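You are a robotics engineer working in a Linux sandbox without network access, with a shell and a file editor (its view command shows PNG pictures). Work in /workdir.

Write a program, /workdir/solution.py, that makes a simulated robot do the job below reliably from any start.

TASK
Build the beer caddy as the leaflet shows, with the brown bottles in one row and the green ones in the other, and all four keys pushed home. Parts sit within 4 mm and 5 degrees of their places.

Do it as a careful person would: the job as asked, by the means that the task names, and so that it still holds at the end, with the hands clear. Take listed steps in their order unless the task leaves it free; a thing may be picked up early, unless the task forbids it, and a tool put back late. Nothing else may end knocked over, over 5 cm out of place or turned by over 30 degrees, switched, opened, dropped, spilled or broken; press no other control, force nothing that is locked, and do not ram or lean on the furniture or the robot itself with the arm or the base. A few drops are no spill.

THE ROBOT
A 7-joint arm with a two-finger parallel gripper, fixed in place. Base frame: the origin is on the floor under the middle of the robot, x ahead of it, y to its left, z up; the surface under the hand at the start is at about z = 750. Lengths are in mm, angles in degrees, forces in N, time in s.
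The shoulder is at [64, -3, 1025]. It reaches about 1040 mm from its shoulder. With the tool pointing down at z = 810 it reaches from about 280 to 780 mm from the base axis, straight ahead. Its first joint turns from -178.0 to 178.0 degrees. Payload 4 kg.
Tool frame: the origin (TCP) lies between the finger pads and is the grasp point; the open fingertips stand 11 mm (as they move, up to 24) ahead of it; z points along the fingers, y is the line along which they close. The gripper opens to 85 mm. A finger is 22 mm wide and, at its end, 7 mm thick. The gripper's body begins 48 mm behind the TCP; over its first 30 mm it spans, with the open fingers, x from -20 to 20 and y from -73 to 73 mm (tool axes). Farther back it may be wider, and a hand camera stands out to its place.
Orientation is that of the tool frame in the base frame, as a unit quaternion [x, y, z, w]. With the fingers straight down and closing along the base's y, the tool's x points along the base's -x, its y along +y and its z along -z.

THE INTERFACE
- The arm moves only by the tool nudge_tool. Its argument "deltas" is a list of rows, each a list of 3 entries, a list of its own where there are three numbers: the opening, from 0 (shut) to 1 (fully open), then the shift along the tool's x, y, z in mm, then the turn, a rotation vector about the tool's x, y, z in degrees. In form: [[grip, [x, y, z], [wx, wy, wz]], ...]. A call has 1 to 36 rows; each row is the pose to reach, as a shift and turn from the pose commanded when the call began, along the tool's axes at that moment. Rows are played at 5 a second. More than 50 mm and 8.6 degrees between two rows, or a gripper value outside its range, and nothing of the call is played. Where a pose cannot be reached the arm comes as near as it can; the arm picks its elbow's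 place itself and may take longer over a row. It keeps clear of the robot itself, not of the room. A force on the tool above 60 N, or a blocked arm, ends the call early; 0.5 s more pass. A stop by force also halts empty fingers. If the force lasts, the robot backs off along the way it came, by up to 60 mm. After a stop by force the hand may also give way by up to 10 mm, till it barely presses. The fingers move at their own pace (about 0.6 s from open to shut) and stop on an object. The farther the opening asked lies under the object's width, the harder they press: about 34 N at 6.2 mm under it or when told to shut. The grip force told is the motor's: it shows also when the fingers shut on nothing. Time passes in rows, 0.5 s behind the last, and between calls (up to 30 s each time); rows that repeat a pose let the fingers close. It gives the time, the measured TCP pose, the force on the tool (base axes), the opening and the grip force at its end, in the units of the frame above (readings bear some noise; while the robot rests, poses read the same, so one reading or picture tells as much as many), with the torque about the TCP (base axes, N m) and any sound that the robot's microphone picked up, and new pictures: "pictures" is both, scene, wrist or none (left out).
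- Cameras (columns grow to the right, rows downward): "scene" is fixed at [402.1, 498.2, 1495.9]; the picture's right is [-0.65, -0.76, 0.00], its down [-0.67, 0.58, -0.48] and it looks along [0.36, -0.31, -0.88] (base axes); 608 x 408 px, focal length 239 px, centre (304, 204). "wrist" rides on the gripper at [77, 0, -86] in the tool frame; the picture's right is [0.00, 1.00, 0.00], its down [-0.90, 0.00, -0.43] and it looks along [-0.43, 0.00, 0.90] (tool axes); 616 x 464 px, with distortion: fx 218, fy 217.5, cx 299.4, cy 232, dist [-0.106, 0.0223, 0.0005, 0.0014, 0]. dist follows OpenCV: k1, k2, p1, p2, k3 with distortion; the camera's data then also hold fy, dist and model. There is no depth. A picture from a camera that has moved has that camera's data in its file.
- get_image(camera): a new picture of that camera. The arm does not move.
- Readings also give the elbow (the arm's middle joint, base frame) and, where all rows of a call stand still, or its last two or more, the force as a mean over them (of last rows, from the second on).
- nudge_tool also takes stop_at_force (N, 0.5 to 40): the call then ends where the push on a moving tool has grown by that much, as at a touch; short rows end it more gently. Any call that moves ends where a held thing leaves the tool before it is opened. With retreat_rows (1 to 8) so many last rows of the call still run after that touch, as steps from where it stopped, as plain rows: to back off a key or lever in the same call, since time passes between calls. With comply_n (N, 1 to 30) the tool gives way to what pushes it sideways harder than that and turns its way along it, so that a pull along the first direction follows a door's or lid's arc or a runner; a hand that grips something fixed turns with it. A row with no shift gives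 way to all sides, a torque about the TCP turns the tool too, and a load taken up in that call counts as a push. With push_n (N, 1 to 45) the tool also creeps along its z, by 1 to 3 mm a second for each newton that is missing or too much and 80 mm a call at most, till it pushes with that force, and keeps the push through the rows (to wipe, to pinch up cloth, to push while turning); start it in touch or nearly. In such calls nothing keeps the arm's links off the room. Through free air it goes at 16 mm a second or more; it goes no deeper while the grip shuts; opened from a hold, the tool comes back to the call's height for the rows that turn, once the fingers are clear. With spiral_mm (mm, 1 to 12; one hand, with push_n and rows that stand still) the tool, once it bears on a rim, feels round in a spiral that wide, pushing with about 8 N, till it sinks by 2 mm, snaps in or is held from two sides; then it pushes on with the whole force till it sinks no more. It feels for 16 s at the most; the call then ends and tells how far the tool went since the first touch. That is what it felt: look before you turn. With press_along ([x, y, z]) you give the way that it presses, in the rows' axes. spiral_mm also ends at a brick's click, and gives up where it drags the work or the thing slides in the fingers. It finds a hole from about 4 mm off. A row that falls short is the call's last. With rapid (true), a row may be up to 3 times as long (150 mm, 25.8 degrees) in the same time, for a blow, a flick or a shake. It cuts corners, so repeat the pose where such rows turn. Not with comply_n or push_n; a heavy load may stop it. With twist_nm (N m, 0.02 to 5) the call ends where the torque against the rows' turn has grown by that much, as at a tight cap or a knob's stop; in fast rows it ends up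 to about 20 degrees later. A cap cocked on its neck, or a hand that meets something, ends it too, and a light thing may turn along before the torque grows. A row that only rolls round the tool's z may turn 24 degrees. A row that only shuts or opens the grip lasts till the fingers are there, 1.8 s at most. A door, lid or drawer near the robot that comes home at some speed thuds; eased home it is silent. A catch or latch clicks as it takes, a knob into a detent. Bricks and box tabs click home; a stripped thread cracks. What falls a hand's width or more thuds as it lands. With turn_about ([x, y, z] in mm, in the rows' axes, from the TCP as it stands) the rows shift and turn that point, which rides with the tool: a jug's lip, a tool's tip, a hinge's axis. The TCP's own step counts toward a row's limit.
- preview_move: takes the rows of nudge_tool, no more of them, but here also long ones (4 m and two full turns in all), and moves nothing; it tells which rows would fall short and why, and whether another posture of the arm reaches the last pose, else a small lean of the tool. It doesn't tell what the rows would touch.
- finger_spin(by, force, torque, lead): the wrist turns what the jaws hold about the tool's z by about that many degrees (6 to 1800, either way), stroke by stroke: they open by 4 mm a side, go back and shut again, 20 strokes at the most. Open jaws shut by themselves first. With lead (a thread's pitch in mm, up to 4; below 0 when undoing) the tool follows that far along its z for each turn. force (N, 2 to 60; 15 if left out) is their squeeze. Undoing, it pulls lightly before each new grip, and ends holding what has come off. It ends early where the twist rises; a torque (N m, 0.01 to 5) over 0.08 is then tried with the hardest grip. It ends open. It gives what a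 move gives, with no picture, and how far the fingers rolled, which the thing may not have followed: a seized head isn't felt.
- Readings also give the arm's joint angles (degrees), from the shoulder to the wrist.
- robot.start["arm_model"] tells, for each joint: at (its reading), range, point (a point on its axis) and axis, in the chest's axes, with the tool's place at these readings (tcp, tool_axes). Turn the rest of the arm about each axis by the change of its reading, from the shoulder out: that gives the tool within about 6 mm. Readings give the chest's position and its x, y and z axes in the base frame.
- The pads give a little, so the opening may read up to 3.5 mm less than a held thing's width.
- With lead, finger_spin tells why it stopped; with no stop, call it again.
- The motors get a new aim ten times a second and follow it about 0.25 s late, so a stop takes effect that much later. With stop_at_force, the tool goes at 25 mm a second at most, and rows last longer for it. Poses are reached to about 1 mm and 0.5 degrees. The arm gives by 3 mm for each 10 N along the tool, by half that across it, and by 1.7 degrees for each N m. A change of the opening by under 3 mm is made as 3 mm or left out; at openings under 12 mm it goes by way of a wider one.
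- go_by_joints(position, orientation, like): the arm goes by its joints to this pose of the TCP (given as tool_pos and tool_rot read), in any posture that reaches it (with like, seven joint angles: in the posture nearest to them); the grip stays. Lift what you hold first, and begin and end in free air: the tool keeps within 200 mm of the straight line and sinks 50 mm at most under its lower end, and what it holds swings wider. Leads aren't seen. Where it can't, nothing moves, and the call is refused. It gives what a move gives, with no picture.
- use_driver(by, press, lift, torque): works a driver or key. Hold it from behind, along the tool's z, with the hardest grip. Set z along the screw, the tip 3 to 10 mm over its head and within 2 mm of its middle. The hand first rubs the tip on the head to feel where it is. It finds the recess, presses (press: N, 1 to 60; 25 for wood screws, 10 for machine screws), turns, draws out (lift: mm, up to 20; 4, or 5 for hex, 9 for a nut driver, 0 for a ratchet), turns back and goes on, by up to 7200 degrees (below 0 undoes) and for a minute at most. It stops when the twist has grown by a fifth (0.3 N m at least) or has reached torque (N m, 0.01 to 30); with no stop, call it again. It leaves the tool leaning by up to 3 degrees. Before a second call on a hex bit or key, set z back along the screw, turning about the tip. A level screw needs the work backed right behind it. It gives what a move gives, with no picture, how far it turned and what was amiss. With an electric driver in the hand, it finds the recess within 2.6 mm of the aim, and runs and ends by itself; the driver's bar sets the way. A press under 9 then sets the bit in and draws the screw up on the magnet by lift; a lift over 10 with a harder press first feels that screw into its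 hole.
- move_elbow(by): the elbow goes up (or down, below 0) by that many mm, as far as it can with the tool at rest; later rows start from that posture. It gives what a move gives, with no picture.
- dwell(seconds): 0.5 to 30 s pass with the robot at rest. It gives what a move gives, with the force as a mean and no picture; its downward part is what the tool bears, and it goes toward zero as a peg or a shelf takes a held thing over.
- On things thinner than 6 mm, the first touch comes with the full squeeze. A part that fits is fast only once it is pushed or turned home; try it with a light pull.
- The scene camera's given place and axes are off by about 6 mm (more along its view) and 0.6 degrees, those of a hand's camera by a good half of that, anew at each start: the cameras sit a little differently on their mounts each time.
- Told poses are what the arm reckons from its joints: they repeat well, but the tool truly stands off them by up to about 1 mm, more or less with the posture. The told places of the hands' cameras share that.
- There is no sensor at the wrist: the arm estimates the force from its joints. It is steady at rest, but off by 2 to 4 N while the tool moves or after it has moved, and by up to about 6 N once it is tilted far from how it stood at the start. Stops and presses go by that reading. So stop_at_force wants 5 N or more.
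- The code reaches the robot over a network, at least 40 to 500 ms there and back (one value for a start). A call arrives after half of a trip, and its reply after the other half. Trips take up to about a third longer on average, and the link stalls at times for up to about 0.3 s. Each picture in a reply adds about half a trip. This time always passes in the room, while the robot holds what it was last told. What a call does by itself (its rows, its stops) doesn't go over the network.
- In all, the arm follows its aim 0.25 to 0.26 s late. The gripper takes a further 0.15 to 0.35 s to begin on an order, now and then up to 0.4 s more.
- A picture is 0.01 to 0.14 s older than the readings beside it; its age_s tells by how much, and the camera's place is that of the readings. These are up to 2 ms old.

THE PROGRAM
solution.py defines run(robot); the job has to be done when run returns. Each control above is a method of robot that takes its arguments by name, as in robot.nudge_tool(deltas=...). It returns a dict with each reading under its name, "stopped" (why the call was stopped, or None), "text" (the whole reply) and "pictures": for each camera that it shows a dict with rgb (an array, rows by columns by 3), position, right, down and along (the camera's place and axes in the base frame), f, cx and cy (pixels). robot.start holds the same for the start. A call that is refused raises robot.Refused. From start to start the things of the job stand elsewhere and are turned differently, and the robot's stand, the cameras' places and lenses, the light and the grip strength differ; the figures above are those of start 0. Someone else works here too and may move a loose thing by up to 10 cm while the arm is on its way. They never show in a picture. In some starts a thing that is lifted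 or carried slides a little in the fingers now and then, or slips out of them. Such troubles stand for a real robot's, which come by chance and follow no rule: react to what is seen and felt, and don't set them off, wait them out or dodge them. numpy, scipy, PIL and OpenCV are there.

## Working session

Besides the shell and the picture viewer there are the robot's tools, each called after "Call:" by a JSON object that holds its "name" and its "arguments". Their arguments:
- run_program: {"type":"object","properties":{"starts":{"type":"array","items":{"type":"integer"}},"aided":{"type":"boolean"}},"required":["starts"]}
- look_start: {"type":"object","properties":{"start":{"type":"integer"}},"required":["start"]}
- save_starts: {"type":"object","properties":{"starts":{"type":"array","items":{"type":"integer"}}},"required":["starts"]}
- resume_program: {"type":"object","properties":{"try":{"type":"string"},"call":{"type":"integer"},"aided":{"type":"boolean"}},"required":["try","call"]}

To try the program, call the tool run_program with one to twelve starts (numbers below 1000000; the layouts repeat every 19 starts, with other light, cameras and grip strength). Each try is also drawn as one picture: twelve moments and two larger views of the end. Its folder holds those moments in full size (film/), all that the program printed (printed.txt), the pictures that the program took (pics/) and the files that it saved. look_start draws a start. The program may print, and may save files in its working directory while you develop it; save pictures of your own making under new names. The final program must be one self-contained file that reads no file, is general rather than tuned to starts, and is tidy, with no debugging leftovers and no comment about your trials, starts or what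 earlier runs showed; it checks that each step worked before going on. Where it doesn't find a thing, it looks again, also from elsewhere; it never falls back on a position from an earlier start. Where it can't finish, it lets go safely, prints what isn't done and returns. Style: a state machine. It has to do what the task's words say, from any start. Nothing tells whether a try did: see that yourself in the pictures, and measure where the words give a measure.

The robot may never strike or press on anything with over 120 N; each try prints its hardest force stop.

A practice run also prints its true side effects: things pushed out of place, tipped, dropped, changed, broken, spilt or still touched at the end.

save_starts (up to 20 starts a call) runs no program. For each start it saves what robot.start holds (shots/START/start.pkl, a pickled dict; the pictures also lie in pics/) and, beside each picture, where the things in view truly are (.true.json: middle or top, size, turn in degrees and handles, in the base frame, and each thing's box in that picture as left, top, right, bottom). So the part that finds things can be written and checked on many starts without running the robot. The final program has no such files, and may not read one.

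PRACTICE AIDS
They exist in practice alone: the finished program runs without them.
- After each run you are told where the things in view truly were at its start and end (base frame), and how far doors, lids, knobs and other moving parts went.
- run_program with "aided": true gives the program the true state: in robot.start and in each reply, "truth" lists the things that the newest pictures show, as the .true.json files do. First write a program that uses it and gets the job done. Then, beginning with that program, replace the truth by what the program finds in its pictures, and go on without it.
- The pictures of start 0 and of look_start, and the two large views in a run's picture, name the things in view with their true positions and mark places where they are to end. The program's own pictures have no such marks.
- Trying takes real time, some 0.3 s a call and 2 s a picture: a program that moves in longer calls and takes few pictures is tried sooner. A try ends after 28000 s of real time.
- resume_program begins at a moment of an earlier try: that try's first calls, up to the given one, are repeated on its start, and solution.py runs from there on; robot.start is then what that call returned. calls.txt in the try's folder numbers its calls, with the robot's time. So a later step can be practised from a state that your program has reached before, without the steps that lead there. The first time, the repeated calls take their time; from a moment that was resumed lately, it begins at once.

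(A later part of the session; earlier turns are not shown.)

```bash
cd /workdir && cat src/f_arm.py; cat fl.py collect.py dbg.py mk.sh mkd.sh rs.sh
```

```text
# ---------------------------------------------------------------- the arm

SHOULDER = np.array([60.0, 0.0, 1025.0])
UPPER_ARM, FOREARM, HAND_LENGTH = 420.8, 314.3, 309.5
ROLL_LIMIT = 168.0
FULL_OPENING = 85.0


def joint_angles(T):
    """The joint angles of the elbow-up arm at a tool pose, and the room that it has to its reach (about degrees)."""
    wrist = T[:3, 3] - HAND_LENGTH * T[:3, 2] - SHOULDER
    reach = min((norm(wrist) - 242) / 2, (722 - norm(wrist)) / 2, (norm(wrist[:2]) - 150) / 2)
    span = np.clip(norm(wrist), 242, 722)
    bend = np.arccos((span ** 2 - UPPER_ARM ** 2 - FOREARM ** 2) / (2 * UPPER_ARM * FOREARM))
    lean = np.arccos(wrist[2] / norm(wrist)) - np.arcsin(FOREARM * np.sin(bend) / span)
    R = (turn(z=bearing(wrist)) @ turn(y=np.degrees(lean + bend)))[:3, :3].T @ T[:3, :3] * (-1, -1, 1)
    return np.degrees([np.arctan2(wrist[1], wrist[0]), lean, 0.0, bend, -np.arctan2(R[1, 2], R[0, 2]),
                       np.arccos(np.clip(R[2, 2], -1, 1)), -np.arctan2(R[2, 1], -R[2, 0])]), reach


def posture(T):
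    """For the elbow-up arm at a tool pose: room to its limits (about degrees), the last joint's angle, the elbow."""
    (swing, lean, _, _, twist, nod, roll), reach = joint_angles(T)
    swing, lean = np.radians([swing, lean])
    elbow = SHOULDER + UPPER_ARM * np.array([np.sin(lean) * np.cos(swing), np.sin(lean) * np.sin(swing), np.cos(lean)])
    return min(reach, 140 - abs(twist), nod - 10, 114 - nod), roll, elbow


def reach_room(poses, roll=None):
    """The least room to the arm's limits along some poses. Given the last joint's angle now, the first pose is the
    present one, and the way is only asked not to lead farther beyond a limit than that is."""
    least, allowance = 99.0, None
    for T in poses:
        room, angle, _ = posture(T)
        start = roll is not None and allowance is None
        roll = angle if roll is None else roll + wrap(angle - roll)
        rooms = np.array([room, ROLL_LIMIT - abs(roll)])
        if allowance is None:
            allowance = np.maximum(0.0, 6.0 - rooms) * start
        least = min(least, np.min(rooms + allowance))
        if least < 0:
            break
    return least


def blend(A, B, fractions, winding=0):
    """Poses between A and B. The turn about the upright takes `winding` extra rounds."""
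    change = Rotation.from_matrix(B[:3, :3] @ A[:3, :3].T).as_quat()
    roll = wrap(2 * np.degrees(np.arctan2(change[2], change[3]))) + 360 * winding
    rest = unscrew(inv(turn(z=roll) @ A) @ B)[3:]
    poses = []
    for f in fractions:
        T = turn(z=roll * f) @ A @ turn(*rest * f)
        T[:3, 3] = A[:3, 3] + f * (B[:3, 3] - A[:3, 3])
        poses.append(T)
    return poses


def leg(A, B, step=40.0, winding=0, degrees=8.0):
    """Evenly spaced poses from A (left out) to B, no farther apart than a row may be."""
    probe = blend(A, B, (0.0, 0.01), winding)
    angle = 100 * norm(unscrew(inv(probe[0]) @ probe[1])[3:])
    count = max(1, int(np.ceil(max(norm(B[:3, 3] - A[:3, 3]) / step, angle / degrees) - 1e-6)))
    return blend(A, B, np.arange(1, count + 1) / count, winding)


def chain(poses, step):
    return poses[:1] + [T for A, B in zip(poses, poses[1:]) for T in leg(A, B, step)]


class Arm:
    """Moves the tool to poses in the base frame, and keeps the newest readings.

    Rows count from the commanded pose, which the robot doesn't tell; `aim` is a running estimate of it.
    """

    def __init__(self, robot):
        self.robot, self.camera = robot, Camera()
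        self.opening = FULL_OPENING
        self.read(robot.start)
        self.forget_aim()
        self.camera.place = inv(self.pose) @ self.view().told

    def read(self, reply):
        self.reply = reply
        self.pose = shift(*reply["tool_pos"])
        self.pose[:3, :3] = Rotation.from_quat(reply["tool_rot"]).as_matrix()
        self.force = np.array(reply["ft_force"], float)
        self.width = float(reply["gripper_width"])
        self.roll = float(reply["joint angles"][-1])

    def forget_aim(self):
        self.aim, self.doubt = self.pose.copy(), np.array([3.0, 0.4]) ** 2

    def learn_aim(self):
        """Draws the estimate toward the measured pose; for a tool that touches nothing."""
        gain = self.doubt / (self.doubt + np.array([0.4, 0.08]) ** 2)
        self.aim = self.aim @ screw(np.repeat(gain, 3) * unscrew(inv(self.aim) @ self.pose))
        self.doubt = (1 - gain) * self.doubt + np.array([0.15, 0.02]) ** 2

    def play(self, poses, opening=None, free=False, **options):
        """Plays the poses as rows. Returns False if the arm was stopped or fell short."""
        if opening is not None:
            self.opening = float(np.clip(opening, 0, FULL_OPENING))
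        for first in range(0, len(poses), 36):
            batch = poses[first:first + 36]
            rows = [unscrew(inv(self.aim) @ T) for T in batch]
            self.read(self.robot.nudge_tool(
                deltas=[[self.opening / FULL_OPENING, row[:3].tolist(), row[3:].tolist()] for row in rows],
                pictures="none", **options))
            self.fell_short = "out of reach" in self.reply["text"]
            if self.reply["stopped"] or self.fell_short:
                self.forget_aim()
                return False
            self.doubt[0] += self.doubt[1] * np.radians(norm(rows[-1][:3])) ** 2
            self.aim = batch[-1].copy()
        if free:
            self.learn_aim()
        return True

    def move(self, *goals, step=40.0, **options):
        return self.play(chain([self.aim, *goals], step)[1:] + [goals[-1]], **options)

    def lift_elbow(self):
        """The elbow sinks sideways as the hand rolls; this brings it back up."""
        sag = posture(self.pose)[2][2] - self.reply["elbow"][2]
        if sag > 35:
            self.read(self.robot.move_elbow(by=float(sag)))
            self.doubt += np.array([0.7, 0.1]) ** 2
            self.learn_aim()

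    def twisted(self):
        """Whether the upper arm is bent back over the first joint, or the wrist is flipped; both limit the reach."""
        angles = self.reply["joint angles"]
        return abs(wrap(angles[0] - joint_angles(self.pose)[0][0])) > 75 or angles[5] < 0

    def untwist(self, height):
        goal = hand_pose((*self.aim[:2, 3] * 480 / norm(self.aim[:2, 3]), height), bearing(self.aim[:3, 3]) - 90)
        self.read(self.robot.go_by_joints(position=goal[:3, 3].tolist(), like=joint_angles(goal)[0].tolist(),
                                          orientation=Rotation.from_matrix(goal[:3, :3]).as_quat().tolist()))
        self.forget_aim()

    def give(self, force):
        """How far the arm gives way to a force."""
        along = self.pose[:3, 2]
        return 0.15 * (force + along * (along @ force))

    def grip(self, opening):
        self.play([self.aim], opening)
        self.doubt[0] += 1.0

    def view(self):
        return View(self.robot.get_image(camera="wrist")["pictures"]["wrist"], self.camera, self.pose.copy(), self.width)
# fallen-panel samples
exec(open('/workdir/holds.py').read())
EXTRA={('028.50',36):(511,-320,798,0,0),('028.51',35):(539,-286,784,7,0),('027.33',65):(557,-298,778,5,90)}
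def samples():
    out=[]
    for run in sorted(glob.glob('/workdir/runs/028_*'))+['/workdir/runs/027_start33']:
        name=run.split('/')[-1].replace('_start','.')
        for i,r in enumerate(pickle.load(open(run+'/log.pkl','rb'))):
            if (name,i) in EXTRA: e=EXTRA[name,i]; r['truth']=dict(centre=list(e[:3]),yaw=e[3],tilt=e[4])
            elif r['name']!='fallen': continue
            if (name,i)==('028.59',38): r['truth']=dict(centre=[473,-357,790],yaw=2,tilt=50)
            if r['truth'] and r['truth']['centre'][2]>700: out.append((name,i,run,r))
    return out
def load(s):
    name,i,run,r=s; vs=[logview(r,j,run) for j in range(len(r['views']))]
    for v in vs: v.camera=vs[0].camera
    th=[(globals()[n],T) for n,T in r['things']]; w=World(); g=lambda s:next((T for sh,T in th if sh is s),None)
    w.rack,w.tray,w.leaflet=g(RACK),g(TRAY),g(LEAFLET)
    things=[Thing(KINDS[s],T) for s,T in th if s in KINDS]; w.things=things[1:]+things[:1]; w.floor=w.things[0]
    for t in w.things[:-1]:
        if t is w.floor or (t.kind not in (key_kind,brown_kind) and abs(carry(inv(w.floor.pose),t.middle)[:2]/(110,70)).max()<1): t.seat=inv(w.floor.pose)@t.pose
    w.table=Shape([r['table']]) if 'table' in r else find_table(Chart(vs)); w.site=r.get('site',w.floor.pose)
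    return vs,w,things[0],np.array(r['truth']['centre'],float)

# ---- dev only: let panels fall in the carry and record how they lie
_rng = [None]; _plan = {}; _dropped = []
_drive0 = Job.drive
def _drive(self, rows, options):
    t = self.transfer
    if self.held is not None and t.step.seat is not None and _plan.get(self.done) == 'drop' and not options:
        _plan[self.done] = 'dropped'; arm = self.arm
        k = max(1, int(len(rows) * _rng[0].uniform() ** 1.5))
        _drive0(self, rows[:k], options)
        _say('DROP', t.thing.kind.name, 'row', k, 'of', len(rows), 'at', carry(arm.pose @ self.held, t.thing.shape.centre))
        arm.play((rows[k:] + [rows[-1]] * 3)[:3], opening=t.grasp.width + 14); arm.grip(0)
        raise Trouble('dropped')
    _drive0(self, rows, options)
Job.drive = _drive
def _survey(self):
    world, views, thing = self.world, [], self.transfer.thing; seen = {}
    def look():
        views.append(self.arm.view()); tr = _R[0].truth
        for t in (tr['things'] if isinstance(tr, dict) else tr or []):
            if 'centre' in t and thing.kind.name in t['name']: seen[tuple(t['centre'])] = t
    for goal in sorted((SURVEY, SURVEY[::-1]), key=lambda poses: abs(posture(poses[0])[1] - self.arm.roll))[0]:
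        self.travel(goal); look()
    world.things.remove(thing)
    known = [t.middle for t in world.things] + _dropped
    new = [t for c, t in seen.items() if norm(np.array(known) - c).min() > 6]
    if new and new[-1]['centre'][2] > TABLE:
        c = np.array(new[-1]['centre']); _dropped.append(c); dummy = Thing(key_kind, shift(*c))
        for _ in range(3):
            goal = viewpoint(world, self.arm, dummy, views[8:], (280, 330, 400))
            if goal is not None: self.travel(goal); look()
    tag = _rec('fallen', views, [(thing.shape, thing.pose)] + world.bodies()); _LOG[-1].update(truth=new[-1] if new else None, site=world.site, table=world.table.corners, built=[t.seat is not None for t in world.things])
    _say('  ', tag, thing.kind.name, [(t['centre'], t['yaw'], t['tilt']) for t in new]); print(thing.kind.name, [(t['centre'], t['yaw'], t['tilt']) for t in new][-1:])
    self.done += 1; self.troubles = self.moves = 0; self.transfer = None
    return self.plan
_survey0, _plan0 = Job.survey, Job.plan
Job.survey = lambda self: _survey(self) if _plan.get(self.done) == 'dropped' else _survey0(self)
def _next(self):
    if _rng[0] is None:
        _rng[0] = np.random.default_rng(int(abs(self.world.floor.pose[0, 3]) * 1000)); u = _rng[0].uniform()
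        _plan.update({0: 'do', 1: 'do', 4: 'drop', 5: 'drop', 15: 'drop'} if u < 0.42 else {0: 'do', 1: 'do', 4: 'do', 5: 'do', 6: 'drop', 7: 'drop', 8: 'drop', 15: 'drop'} if u < 0.86 else {0: 'drop', 1: 'drop', 15: 'drop'})
    while self.done not in _plan:
        self.done += 1
        if self.done > 15: return None
    return _plan0(self)
Job.plan = _next


# ================= dev only
import pickle as _pk, time as _time, os as _os, traceback as _tb, io as _io
np.set_printoptions(precision=1, suppress=True, linewidth=200)
RESUME = None
STOP = None
_G = globals()
_LOG = []
def _registry():
    reg = {}
    for n, v in list(_G.items()):
        if isinstance(v, (Shape, Kind)) or (isinstance(v, type) and v.__module__ == Job.__module__): reg[n] = v
        if isinstance(v, Kind):
            for i, g in enumerate(v.grasps): reg['%s#%d' % (n, i)] = g
    return reg
_REG = _registry(); _IDS = {id(v): n for n, v in _REG.items()}
class _P(_pk.Pickler):
    def persistent_id(self, o):
        if isinstance(o, _Robot): return 'robot'
        if isinstance(o, View): return 'none'
        return _IDS.get(id(o))
class _U(_pk.Unpickler):
    def persistent_load(self, n): return _R[0] if n == 'robot' else None if n == 'none' else _REG[n]
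_R = [None]; _J = [None]; _SEEN = set()
class _Robot:
    def __init__(s, r, n=0): s.r, s.n, s.start, s.Refused, s.truth, s.t = r, n, r.start, r.Refused, None, 0
    def __getattr__(s, name):
        f = getattr(s.r, name)
        def call(**k):
            out = f(**k); s.n += 1; s.t = out.get('time', s.t)
            if 'truth' in out and name == 'get_image': s.truth = out['truth']
            if name == 'move_elbow': _F.write('   #%d rows elbow %.0f p %s q %s\n' % (s.n, k['by'], np.array(out['tool_pos']), np.round(out['joint angles']).astype(int)))
            if name == 'nudge_tool':
                extra = {a: b for a, b in out.items() if not a.startswith('joints allow') and a not in ('stops so far', 'mean force', 'stopped', 'text', 'time', 'tool_pos', 'tool_rot', 'ft_force', 'ft_torque', 'gripper_width', 'finger_force', 'joint angles', 'elbow', 'chest position', 'chest axes', 'pictures', 'truth')}
                _F.write('   #%d rows %d sf %s p %s F %s w %.1f q %s\n' % (s.n, len(k['deltas']), k.get('stop_at_force'), np.array(out['tool_pos']), np.array(out['ft_force']), out['gripper_width'], np.round(out['joint angles']).astype(int)))
                if out['stopped'] or extra: _say('   #%d STOP' % s.n, (out['stopped'] or '')[:60], {a: b for a, b in extra.items() if a not in (out['stopped'] or '')} or '', np.array(out['ft_force']))
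            return out
        return call
_F = open('detail.txt', 'w', buffering=1)
def _say(*a):
    _F.write(' '.join(map(str, a)) + '\n')
def _truth(kind, pose):
    tr = _R[0].truth
    if not tr: return ''
    tr = tr['things'] if isinstance(tr, dict) else tr
    c = carry(pose, kind.shape.centre); word = {'brown bottle': 'amber', 'green bottle': 'bottle'}.get(kind.name, kind.name)
    m = [t for t in tr if word in t['name'] and 'centre' in t]
    if not m: return 'T?'
    t = min(m, key=lambda t: norm(t['centre'] - c))
    if kind in BOTTLES and norm(t['centre'] - c) > 45: return 'T?'
    return 'T-est %s yaw %s tilt %s/%.1f' % ((t['centre'] - c) @ pose[:3, :3], '-' if kind in BOTTLES else '%.1f' % wrap(t['yaw'] - yaw_of(pose), 90), t['tilt'], tilt_of(pose))
_view0 = Arm.view
def _view(self):
    v = _view0(self); v.n = _R[0].n; job = _J[0]; tr = _R[0].truth
    if tr and job and job.world.site is not None:
        mine = [carry(v.tool @ job.held if job.held is not None and t is job.transfer.thing else t.pose, t.shape.centre) for t in job.world.things]
        for t in (tr['things'] if isinstance(tr, dict) else tr):
            if 'centre' in t and any(k in t['name'] for k in ('caddy', 'divider', 'key', 'ale bottle')) and norm(np.array(mine) - t['centre']).min() > 4 and (t['name'], tuple(t['centre'])) not in _SEEN:
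                _SEEN.add((t['name'], tuple(t['centre']))); _say('   UNEXPECTED', t['name'], t['centre'], 'yaw', t['yaw'], 'tilt', t['tilt'], 'off %.0f' % norm(np.array(mine) - t['centre']).min())
    return v
Arm.view = _view
def _rec(name, views, things):
    _LOG.append(dict(name=name, views=[(v.n, v.tool, v.opening) for v in views], told=[v.told[:3,3] for v in views], mount=views[0].camera.mount, gains=views[0].camera.gains, things=[(_IDS[id(s)], T) for s, T in things]))
    return '[%d] %s pic %s' % (len(_LOG) - 1, name, views[-1].n)
def _wrap(name, report):
    f = _G[name]
    def g(*a, **k):
        t = _time.process_time(); r = f(*a, **k)
        try: _say('  ', report(r, *a, **k), '(%.1fs)' % (_time.process_time() - t))
        except Exception: _say(_tb.format_exc())
        return r
    _G[name] = g
_wrap('refit', lambda f, views, w, th: '%s %s d %s sh %.2f n %d %s' % (_rec('refit', views, [(th.shape, f.pose)] + w.bodies([th])), th.kind.name, f.values, f.share, f.count, _truth(th.kind, f.pose)))
_wrap('fit_hold', lambda f, v, w, th, held, *a: '%s xzp %s cad %s sh %.2f n %d sup %.2f %s | %s' % (_rec('hold', [v], [(th.shape, v.tool @ f.held)] + [(t.shape, f.caddy @ swayed(t.seat, f.sway)) for t in w.built() if t is not th]), f.values[[0, 2, 4]], f.values[6:11], f.share, f.count, f.support, _truth(th.kind, v.tool @ f.held), _truth(floor_kind, f.caddy).split(' yaw')[0]))
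_follow0 = Sighting.follow
def _follow(s, v):
    t = _time.process_time(); r = _follow0(s, v); job = _J[0]; kind = job.transfer.thing.kind; P = v.tool @ r[0] @ job.held
    out = _rec('slide', [v], [(kind.shape, P)]); _LOG[-1].update(held=job.held, width=job.transfer.grasp.width)
    _say('  ', '%s %s y %.1f sh %.2f n %d %s (%.1fs)' % (out, 'SLID %s' % s.values[::2] if r[1] else 'still', s.values[1], r[2], len(s.points), _truth(kind, P), _time.process_time() - t)); return r
Sighting.follow = _follow
_wrap('find_panel', lambda r, ch, w, th: '%s %s' % (_rec('panel', ch.views, [(th.shape, th.pose if r is None else r)] + w.bodies([th])), None if r is None else (carry(r, th.shape.centre), _truth(th.kind, r))))
_S0 = Sighting.__init__
def _S1(self, v, kind, held, width, others):
    _S0(self, v, kind, held, width, others); _rec('sight', [v], [(kind.shape, v.tool @ held)] + others)
Sighting.__init__ = _S1
def _seat(f, w, th):
    seat = swayed(th.seat, w.sway if th.kind is handle_kind else f.sway); pv = shift(*carry(seat, th.shape.centre)); return f.caddy @ pv @ screw(f.values[:6]) @ inv(pv) @ seat
_wrap('fit_seat', lambda f, views, w, th, *a: '%s d %s cad %s sh %.2f n %d err %.2f %s' % (_rec('seat', views, [(th.shape, _seat(f, w, th))] + [(t.shape, f.caddy @ swayed(t.seat, f.sway)) for t in w.built() if t is not th]), f.values[:6], f.values[6:11], f.share, f.count, f.error, _truth(th.kind, _seat(f, w, th))))
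_wrap('fit_key', lambda r, views, w, head: '%s score %.2f at %s z %s %s' % (_rec('key', views, [(KEY, r[1])]), r[0], carry(r[1], KEY.centre), np.round(r[1][2, :3] * 100), _truth(key_kind, r[1])))
_wrap('calibrate', lambda r, views, *a: 'mount %s %s' % (np.round(unscrew(views[0].camera.mount), 2).tolist(), None if r is None else (r[:2, 3], round(yaw_of(r), 2), _truth(floor_kind, r))))
_wrap('choose_site', lambda r, *a: 'site %s' % (None if r is None else (r[:2, 3], round(yaw_of(r))),))
_wrap('plan_transfer', lambda r, *a: 'plan %s' % (None if r is None else '%s: %s at %s tilt %d g%d -> %s' % (r.step.title, r.thing.kind.name, r.thing.middle, tilt_of(r.thing.pose), r.thing.kind.grasps.index(r.grasp), r.step.way[-1][:3, 3])))
_wrap('take_stock', lambda r, ch, w: '%s %s' % (_rec('stock', ch.views, w.bodies()), ['%s %d,%d t%d' % (t.kind.name[:5], *t.middle[:2], tilt_of(t.pose)) for t in w.loose()]))
_touch0 = Job.touch
def _touch(self, *a, **k):
    r = _touch0(self, *a, **k); _say('   touch beyond %.1f' % r); return r
Job.touch = _touch
def _save(job, name):
    _os.makedirs('st', exist_ok=True)
    reply = job.arm.reply; job.arm.reply = None
    with open('st/%d_%s.pkl' % (_R[0].n, name), 'wb') as f: _P(f).dump((job, name, _R[0].n))
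    job.arm.reply = reply
def _state(name):
    f = getattr(Job, name)
    def g(self, *a):
        _J[0] = self
        _say('%s  call %d t %.0f real %.0f job %d' % (name.upper(), _R[0].n, _R[0].t, _time.time() - _T0, self.done))
        if name in ('plan', 'carry', 'align', 'insert', 'recover', 'pick', 'finish', 'check'): _save(self, name)
        if STOP is not None and name == 'plan' and self.done >= STOP: return None
        try: return f(self, *a)
        except Trouble as e: _say('TROUBLE', e); raise
    g.__name__ = name; setattr(Job, name, g)
for _n in 'rise survey calibrate plan inspect pick carry approach align insert seat release verify straighten press recover check finish let_go'.split():
    if hasattr(Job, _n): _state(_n)
def run(robot):
    global _T0
    _T0 = _time.time(); _R[0] = _Robot(robot)
    try:
        if RESUME:
            job, name, _R[0].n = _U(_io.BytesIO(__import__('base64').b64decode(RESUME))).load(); job.arm.read(robot.start)
            fresh = Job.__new__(Job); a0 = Arm.__init__; Arm.__init__ = lambda s, r: None; fresh.__init__(None); Arm.__init__ = a0
            for k, v in fresh.__dict__.items(): job.__dict__.setdefault(k, v)
            if name == 'plan' and job.done < 16: job.jobs = fresh.jobs
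            for k, v in World().__dict__.items(): job.world.__dict__.setdefault(k, v)
            job.run(getattr(job, name))
        else:
            job = Job(_R[0]); job.run(job.rise)
        print('END job', job.done, 'calls', _R[0].n, 't %.0f real %.0f' % (_R[0].t, _time.time() - _T0))
    except Exception:
        print(_tb.format_exc()[-900:])
    finally:
        _pk.dump(_LOG, open('log.pkl', 'wb'))
#!/bin/bash
# mk.sh [extra files] -> solution.py
cd /workdir; cat src/*.py "$@" > solution.py; python3 -m pyflakes solution.py 2>/dev/null; python3 -c "import ast;ast.parse(open('solution.py').read())"; wc -l solution.py
#!/bin/bash
# mkd.sh [STOP job] [resume pickle] -> dev solution.py
cd /workdir; ./mk.sh dbg.py
[ -n "$1" ] && echo "STOP = $1" >> solution.py
[ -n "$2" ] && echo "RESUME = '$(base64 -w0 $2)'" >> solution.py
true
#!/bin/bash
# rs.sh RUN[.start] CALL_STATE STOP : build for resume
cd /workdir; r=${1/./_start}; [[ $1 == *.* ]] || r="$1_*"; ./mkd.sh ${3:-None} $(ls runs/$r/st/$2*.pkl | head -1)
```

```bash
cd /workdir && cat holds.py dev.py t53.py ed.py | head -120; cat d.sh t.sh
```

```text
import sys; _a=sys.argv; sys.argv=['x','017.1']; exec(open('show.py').read().split("if __name__")[0]); sys.argv=_a
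import re,time
KINDS={k.shape:k for k in (floor_kind,end_kind,side_kind,long_kind,short_kind,handle_kind,key_kind,brown_kind)}
def records(pattern,name='hold'):
    for run in sorted(glob.glob('/workdir/runs/'+pattern)):
        if not os.path.exists(run+'/log.pkl'): continue
        L=pickle.load(open(run+'/log.pkl','rb')); txt=open(run+'/detail.txt').read()
        for i,r in enumerate(L):
            if r['name']!=name or 'told' not in r: continue
            m=re.search(r'\[%d\] %s pic.*?T-est \[(.*?)\] yaw \S+ tilt (\d+)/(\S+)'%(i,name),txt)
            if not m: continue
            th=[(globals()[n],T) for n,T in r['things']]
            x=re.search(r'\[%d\] hold pic \d+ xzp \[(.*?)\]'%i,txt); r['xzp']=np.array(x.group(1).split(),float) if x else None
            yield '%s.%s[%d]'%(run.split('/')[-1][:3],run.split('start')[-1],i),r['things'][0][0],r,run,th,np.array(m.group(1).split(),float),float(m.group(2))
import glob,json,pickle,os,sys
exec(''.join(open(f).read() for f in sorted(glob.glob('/workdir/src/*.py'))))
NOMINAL=shift(77,0,-86); NOMINAL[:3,:3]=np.array([[0,1,0],[-0.9027,0,-0.4303],[-0.4303,0,0.9027]]).T
def loadview(path,mount,opening=85.):
    d=json.load(open(path+'.json')); d['rgb']=cv2.imread(path+'.png')[...,::-1]
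    if not isinstance(mount,Camera): c=Camera(); c.mount=mount; mount=c
    v=View(d,mount,None,opening); v.tool=v.told@inv(NOMINAL)
    return v
def overlay(v,things,s=3,crop=None,others=(),pad=25):
    im=cv2.resize(v.rgb[...,::-1].astype('u1'),None,fx=s,fy=s,interpolation=cv2.INTER_CUBIC); al=[]
    for sh,T in things:
        P=carry(T,sh.edges(carry(inv(T),v.eye))[0]); ok=v.sees(P,list(things)+list(others))
        for u in v.pixels(P[ok]):
            c=((u+.5)*s-.5); al.append(c); cv2.circle(im,(int(c[0]*16),int(c[1]*16)),12,(255,0,255),-1,cv2.LINE_AA,4)
    if crop is None and al:
        al=np.array(al); l,t=np.maximum(al.min(0)-pad*s,0).astype(int); r,b=(al.max(0)+pad*s).astype(int); return im[t:b,l:r]
    if crop is None: return im
    l,t,r,b=[int(c*s) for c in crop]; return im[t:b,l:r]
def tile(ims,cols,out='v/a.png'):
    rows=[]
    for j in range(0,len(ims),cols):
        H=max(i.shape[0] for i in ims[j:j+cols]); rows.append(np.hstack([cv2.copyMakeBorder(i,0,H-i.shape[0],0,4,0) for i in ims[j:j+cols]]))
    W=max(r.shape[1] for r in rows); cv2.imwrite(out,np.vstack([cv2.copyMakeBorder(r,0,4,0,W-r.shape[1],0) for r in rows]))
def rectv(v,T,xr,yr,s=4,grid=10,lab=20,axes=(0,1),gamma=1):
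    xs=np.arange(xr[0],xr[1],1/s); ys=np.arange(yr[1],yr[0],-1/s); X,Y=np.meshgrid(xs,ys)
    P=T[:3,3]+X[...,None]*T[:3,axes[0]]+Y[...,None]*T[:3,axes[1]]; u=v.pixels(P).astype('f4')
    im=cv2.remap(v.rgb[...,::-1].astype('u1'),u[...,0],u[...,1],cv2.INTER_CUBIC); im=(255*(im/255.)**gamma).astype('u1')
    if grid:
        ov=im.copy()
        for g in range(int(np.ceil(xr[0]/grid))*grid,int(xr[1])+1,grid): a=int(round((g-xr[0])*s)); cv2.line(ov,(a,0),(a,len(ys)),(255,255,0),1)
        for g in range(int(np.ceil(yr[0]/grid))*grid,int(yr[1])+1,grid): a=int(round((yr[1]-g)*s)); cv2.line(ov,(0,a),(len(xs),a),(255,255,0),1)
        im=cv2.addWeighted(im,.7,ov,.3,0)
        for g in range(int(np.ceil(xr[0]/lab))*lab,int(xr[1])+1,lab): cv2.putText(im,str(g),(int((g-xr[0])*s)+1,12),0,.42,(255,0,255),1)
        for g in range(int(np.ceil(yr[0]/lab))*lab,int(yr[1])+1,lab): cv2.putText(im,str(g),(1,int((yr[1]-g)*s)-1),0,.42,(255,0,255),1)
    return im
def edge_report(views,shape,T,others=(),reach=2.5,minn=6):
    """per straight edge: least-squares 3D offset of the picture edges"""
    groups={}
    for v in views:
        pts,ways=shape.edges(carry(inv(T),v.eye)); P=carry(T,pts); ok=v.sees(P,[(shape,T)]+list(others))
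        if not ok.any(): continue
        tgt,ac,con=find_edges(v,P[ok],ways[ok]@T[:3,:3].T,reach)
        at=v.pixels(P[ok]); r=np.sum((tgt-at)*ac,1)
        J=np.array([np.sum((v.pixels(P[ok]+.1*T[:3,k])-at)*ac,1)/.1 for k in range(3)]).T
        for p,w,ri,j,c in zip(pts[ok],ways[ok],r,J,con):
            if c<8: continue
            w=w*np.sign(w[np.argmax(np.abs(w))]); key=tuple(np.round(np.r_[w,p-w*(p@w)],1)+0.); groups.setdefault(key,[]).append(np.r_[j,ri])
    for k,g in sorted(groups.items()):
        g=np.array(g)
        if len(g)<minn: continue
        w=np.ones(len(g))
        for _ in range(6):
            A=(g[:,:3].T*w)@g[:,:3]+np.eye(3)*.05; d=np.linalg.solve(A,g[:,:3].T@(w*g[:,3])); e=g[:,3]-g[:,:3]@d; w=1/(1+(e/.4)**2)
        sd=np.sqrt(np.diag(np.linalg.inv(A)))*.4
        print('dir',*[float(x) for x in k[:3]],'at',*[float(x) for x in k[3:]],'n',len(g),'off',' '.join('%5.2f'%x if s<.5 else '    -' for x,s in zip(d,sd)),'med %.2f'%np.median(np.abs(e)))
np.set_printoptions(precision=2,suppress=True,linewidth=160)
def survey_paths(k): return [f[:-4] for f in sorted(glob.glob(f'/workdir/sv/{k}/*_wrist.png'))][1:]
def truth(k):
    out={}
    for f in glob.glob(f'/workdir/shots/{k}/pics/*.true.json'):
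        for t in json.load(open(f))['things']:
            if not any(np.allclose(t['centre'],u['centre']) for u in out.get(t['name'],[])): out.setdefault(t['name'],[]).append(t)
    return out
def cal_views(k):
    c=pickle.load(open('/workdir/cal.pkl','rb'))[k]
    cam=Camera(); cam.mount=c['mount']; vs=[loadview(p,cam) for p in survey_paths(k)]; balance(vs)
    return c,vs
def gridded(im,xr,yr,s,grid=20):
    ov=im.copy(); H,W=im.shape[:2]
    for g in range(int(np.ceil(xr[0]/grid))*grid,int(xr[1])+1,grid): a=int(round((g-xr[0])*s)); cv2.line(ov,(a,0),(a,H),(255,255,0),1)
    for g in range(int(np.ceil(yr[0]/grid))*grid,int(yr[1])+1,grid): a=int(round((yr[1]-g)*s)); cv2.line(ov,(0,a),(W,a),(255,255,0),1)
    im=cv2.addWeighted(im,.8,ov,.2,0)
    for g in range(int(np.ceil(xr[0]/grid/2))*grid*2,int(xr[1])+1,grid*2): cv2.putText(im,str(g),(int((g-xr[0])*s)+1,12),0,.42,(255,0,255),1)
    for g in range(int(np.ceil(yr[0]/grid/2))*grid*2,int(yr[1])+1,grid*2): cv2.putText(im,str(g),(1,int((yr[1]-g)*s)-1),0,.42,(255,0,255),1)
    return im
def load_world(k):
    o=pickle.load(open('/workdir/worlds.pkl','rb'))[k]; w=World(); w.rack,w.tray,w.leaflet=o['rack'],o['tray'],o['leaflet']
    w.floor=Thing(floor_kind,o['F']); w.floor.seat=np.eye(4)
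    w.things=[w.floor,Thing(handle_kind,w.tray@HANDLE_REST)]+[Thing(kd,w.rack@T) for kd,T in RACK_SLOTS]+[Thing(kd,T) for kd,n in ((brown_kind,'B'),(green_kind,'G'),(key_kind,'K')) for T in o[n]]
    w.table=find_table(Chart(cal_views(k)[1])); return w
exec(open('fl.py').read()); ims=[]
for k,s in enumerate(samples()):
    vs,w,th,c=load(s); v=vs[8] if len(vs)>8 else min(vs,key=lambda v:norm(v.pixels(c[None])[0]-(300,150)))
    px=v.pixels(c[None])[0]; R=150*218/norm(v.eye-c); im=cv2.warpAffine(v.rgb[...,::-1].astype('u1'),np.array([[160/R,0,160-px[0]*160/R],[0,160/R,140-px[1]*160/R]]),(320,280),flags=cv2.INTER_CUBIC)
    cv2.putText(im,'%d %s %s'%(k,s[0][4:],th.kind.name[:5]),(3,16),0,.55,(255,255,255),2); ims.append(im)
tile(ims,6)
def sub(p,*pairs):
    p='/workdir/'+p; s=open(p).read()
    for a,b in zip(pairs[::2],pairs[1::2]):
        assert s.count(a)==1,(p,a,s.count(a)); s=s.replace(a,b)
    open(p,'w').write(s)
def between(p,a,b,new):
    p='/workdir/'+p; s=open(p).read(); assert s.count(a)==1,(a,s.count(a)); i=s.index(a); j=s.index(b,i+1) if b else len(s)
    open(p,'w').write(s[:i]+new+s[j:])
#!/bin/bash
# d.sh RUN [fromcall] [tocall] [v]: compact view of detail.txt
python3 - "$@" <<'P'
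import sys,glob,re
f=glob.glob('/workdir/runs/%s/detail.txt'%(sys.argv[1].replace('.','_start') if '.' in sys.argv[1] else sys.argv[1]+'_*'))[0]; a=[x for x in sys.argv[2:] if x.isdigit()]
lo=int(a[0]) if a else 0; hi=int(a[1]) if len(a)>1 else 10**9; v='v' in sys.argv; n=0; pend=''
for l in open(f):
    m=re.match(r'\s+#(\d+)|[A-Z_]+  call (\d+)',l)
    if m: n=int(m.group(1) or m.group(2))
    if not lo<=n<=hi: continue
    l=re.sub(r' +',' ',l.rstrip()).replace('[ ','[').replace(' ]',']'); l=re.sub(r' \(\d\.\ds\)','',l)
    if l.startswith(' #') and 'STOP' not in l:
        if not v: continue
        if 'q' not in sys.argv: l=l.split(' q [')[0]
    m=re.match(r'([A-Z_]+) call (\d+) t (\d+) real (\d+) job (\d+)',l)
    if m: pend+=('%s@%s(j%s) '%(m.group(1),m.group(2),m.group(5)) if m.group(1)=='PLAN' else '%s@%s '%(m.group(1).lower(),m.group(2))); continue
    print((pend+l)[:260]); pend=''
print(pend)
P
#!/bin/bash
# t.sh RUN : only the troubles of each start of a run
cd /workdir; for d in $(ls -d runs/$1_* | sort -V); do s=${d##*start}; echo "== $1.$s $(tail -1 $d/printed.txt | cut -c1-200)"; ./d.sh $1.$s 2>/dev/null | awk '/PLAN@/{match($0,/PLAN@[0-9]+\(j[0-9]+\)/); j=substr($0,RSTART,RLENGTH); p=$0; sub(/.*plan /,"",p); shown=0} /TROUBLE|UNEXPECTED|STOP|Traceback/{if(!shown){print j, substr(p,1,75); shown=1}; print "     " substr($0,1,150)}' | head -${2:-25} ; done
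```

```bash
cd /workdir && export OMP_NUM_THREADS=1 OPENBLAS_NUM_THREADS=1 && python3 t53.py && python3 -c "
import cv2; print(cv2.imread('v/a.png').shape)"
```

```text
(1420, 1944, 3)
```

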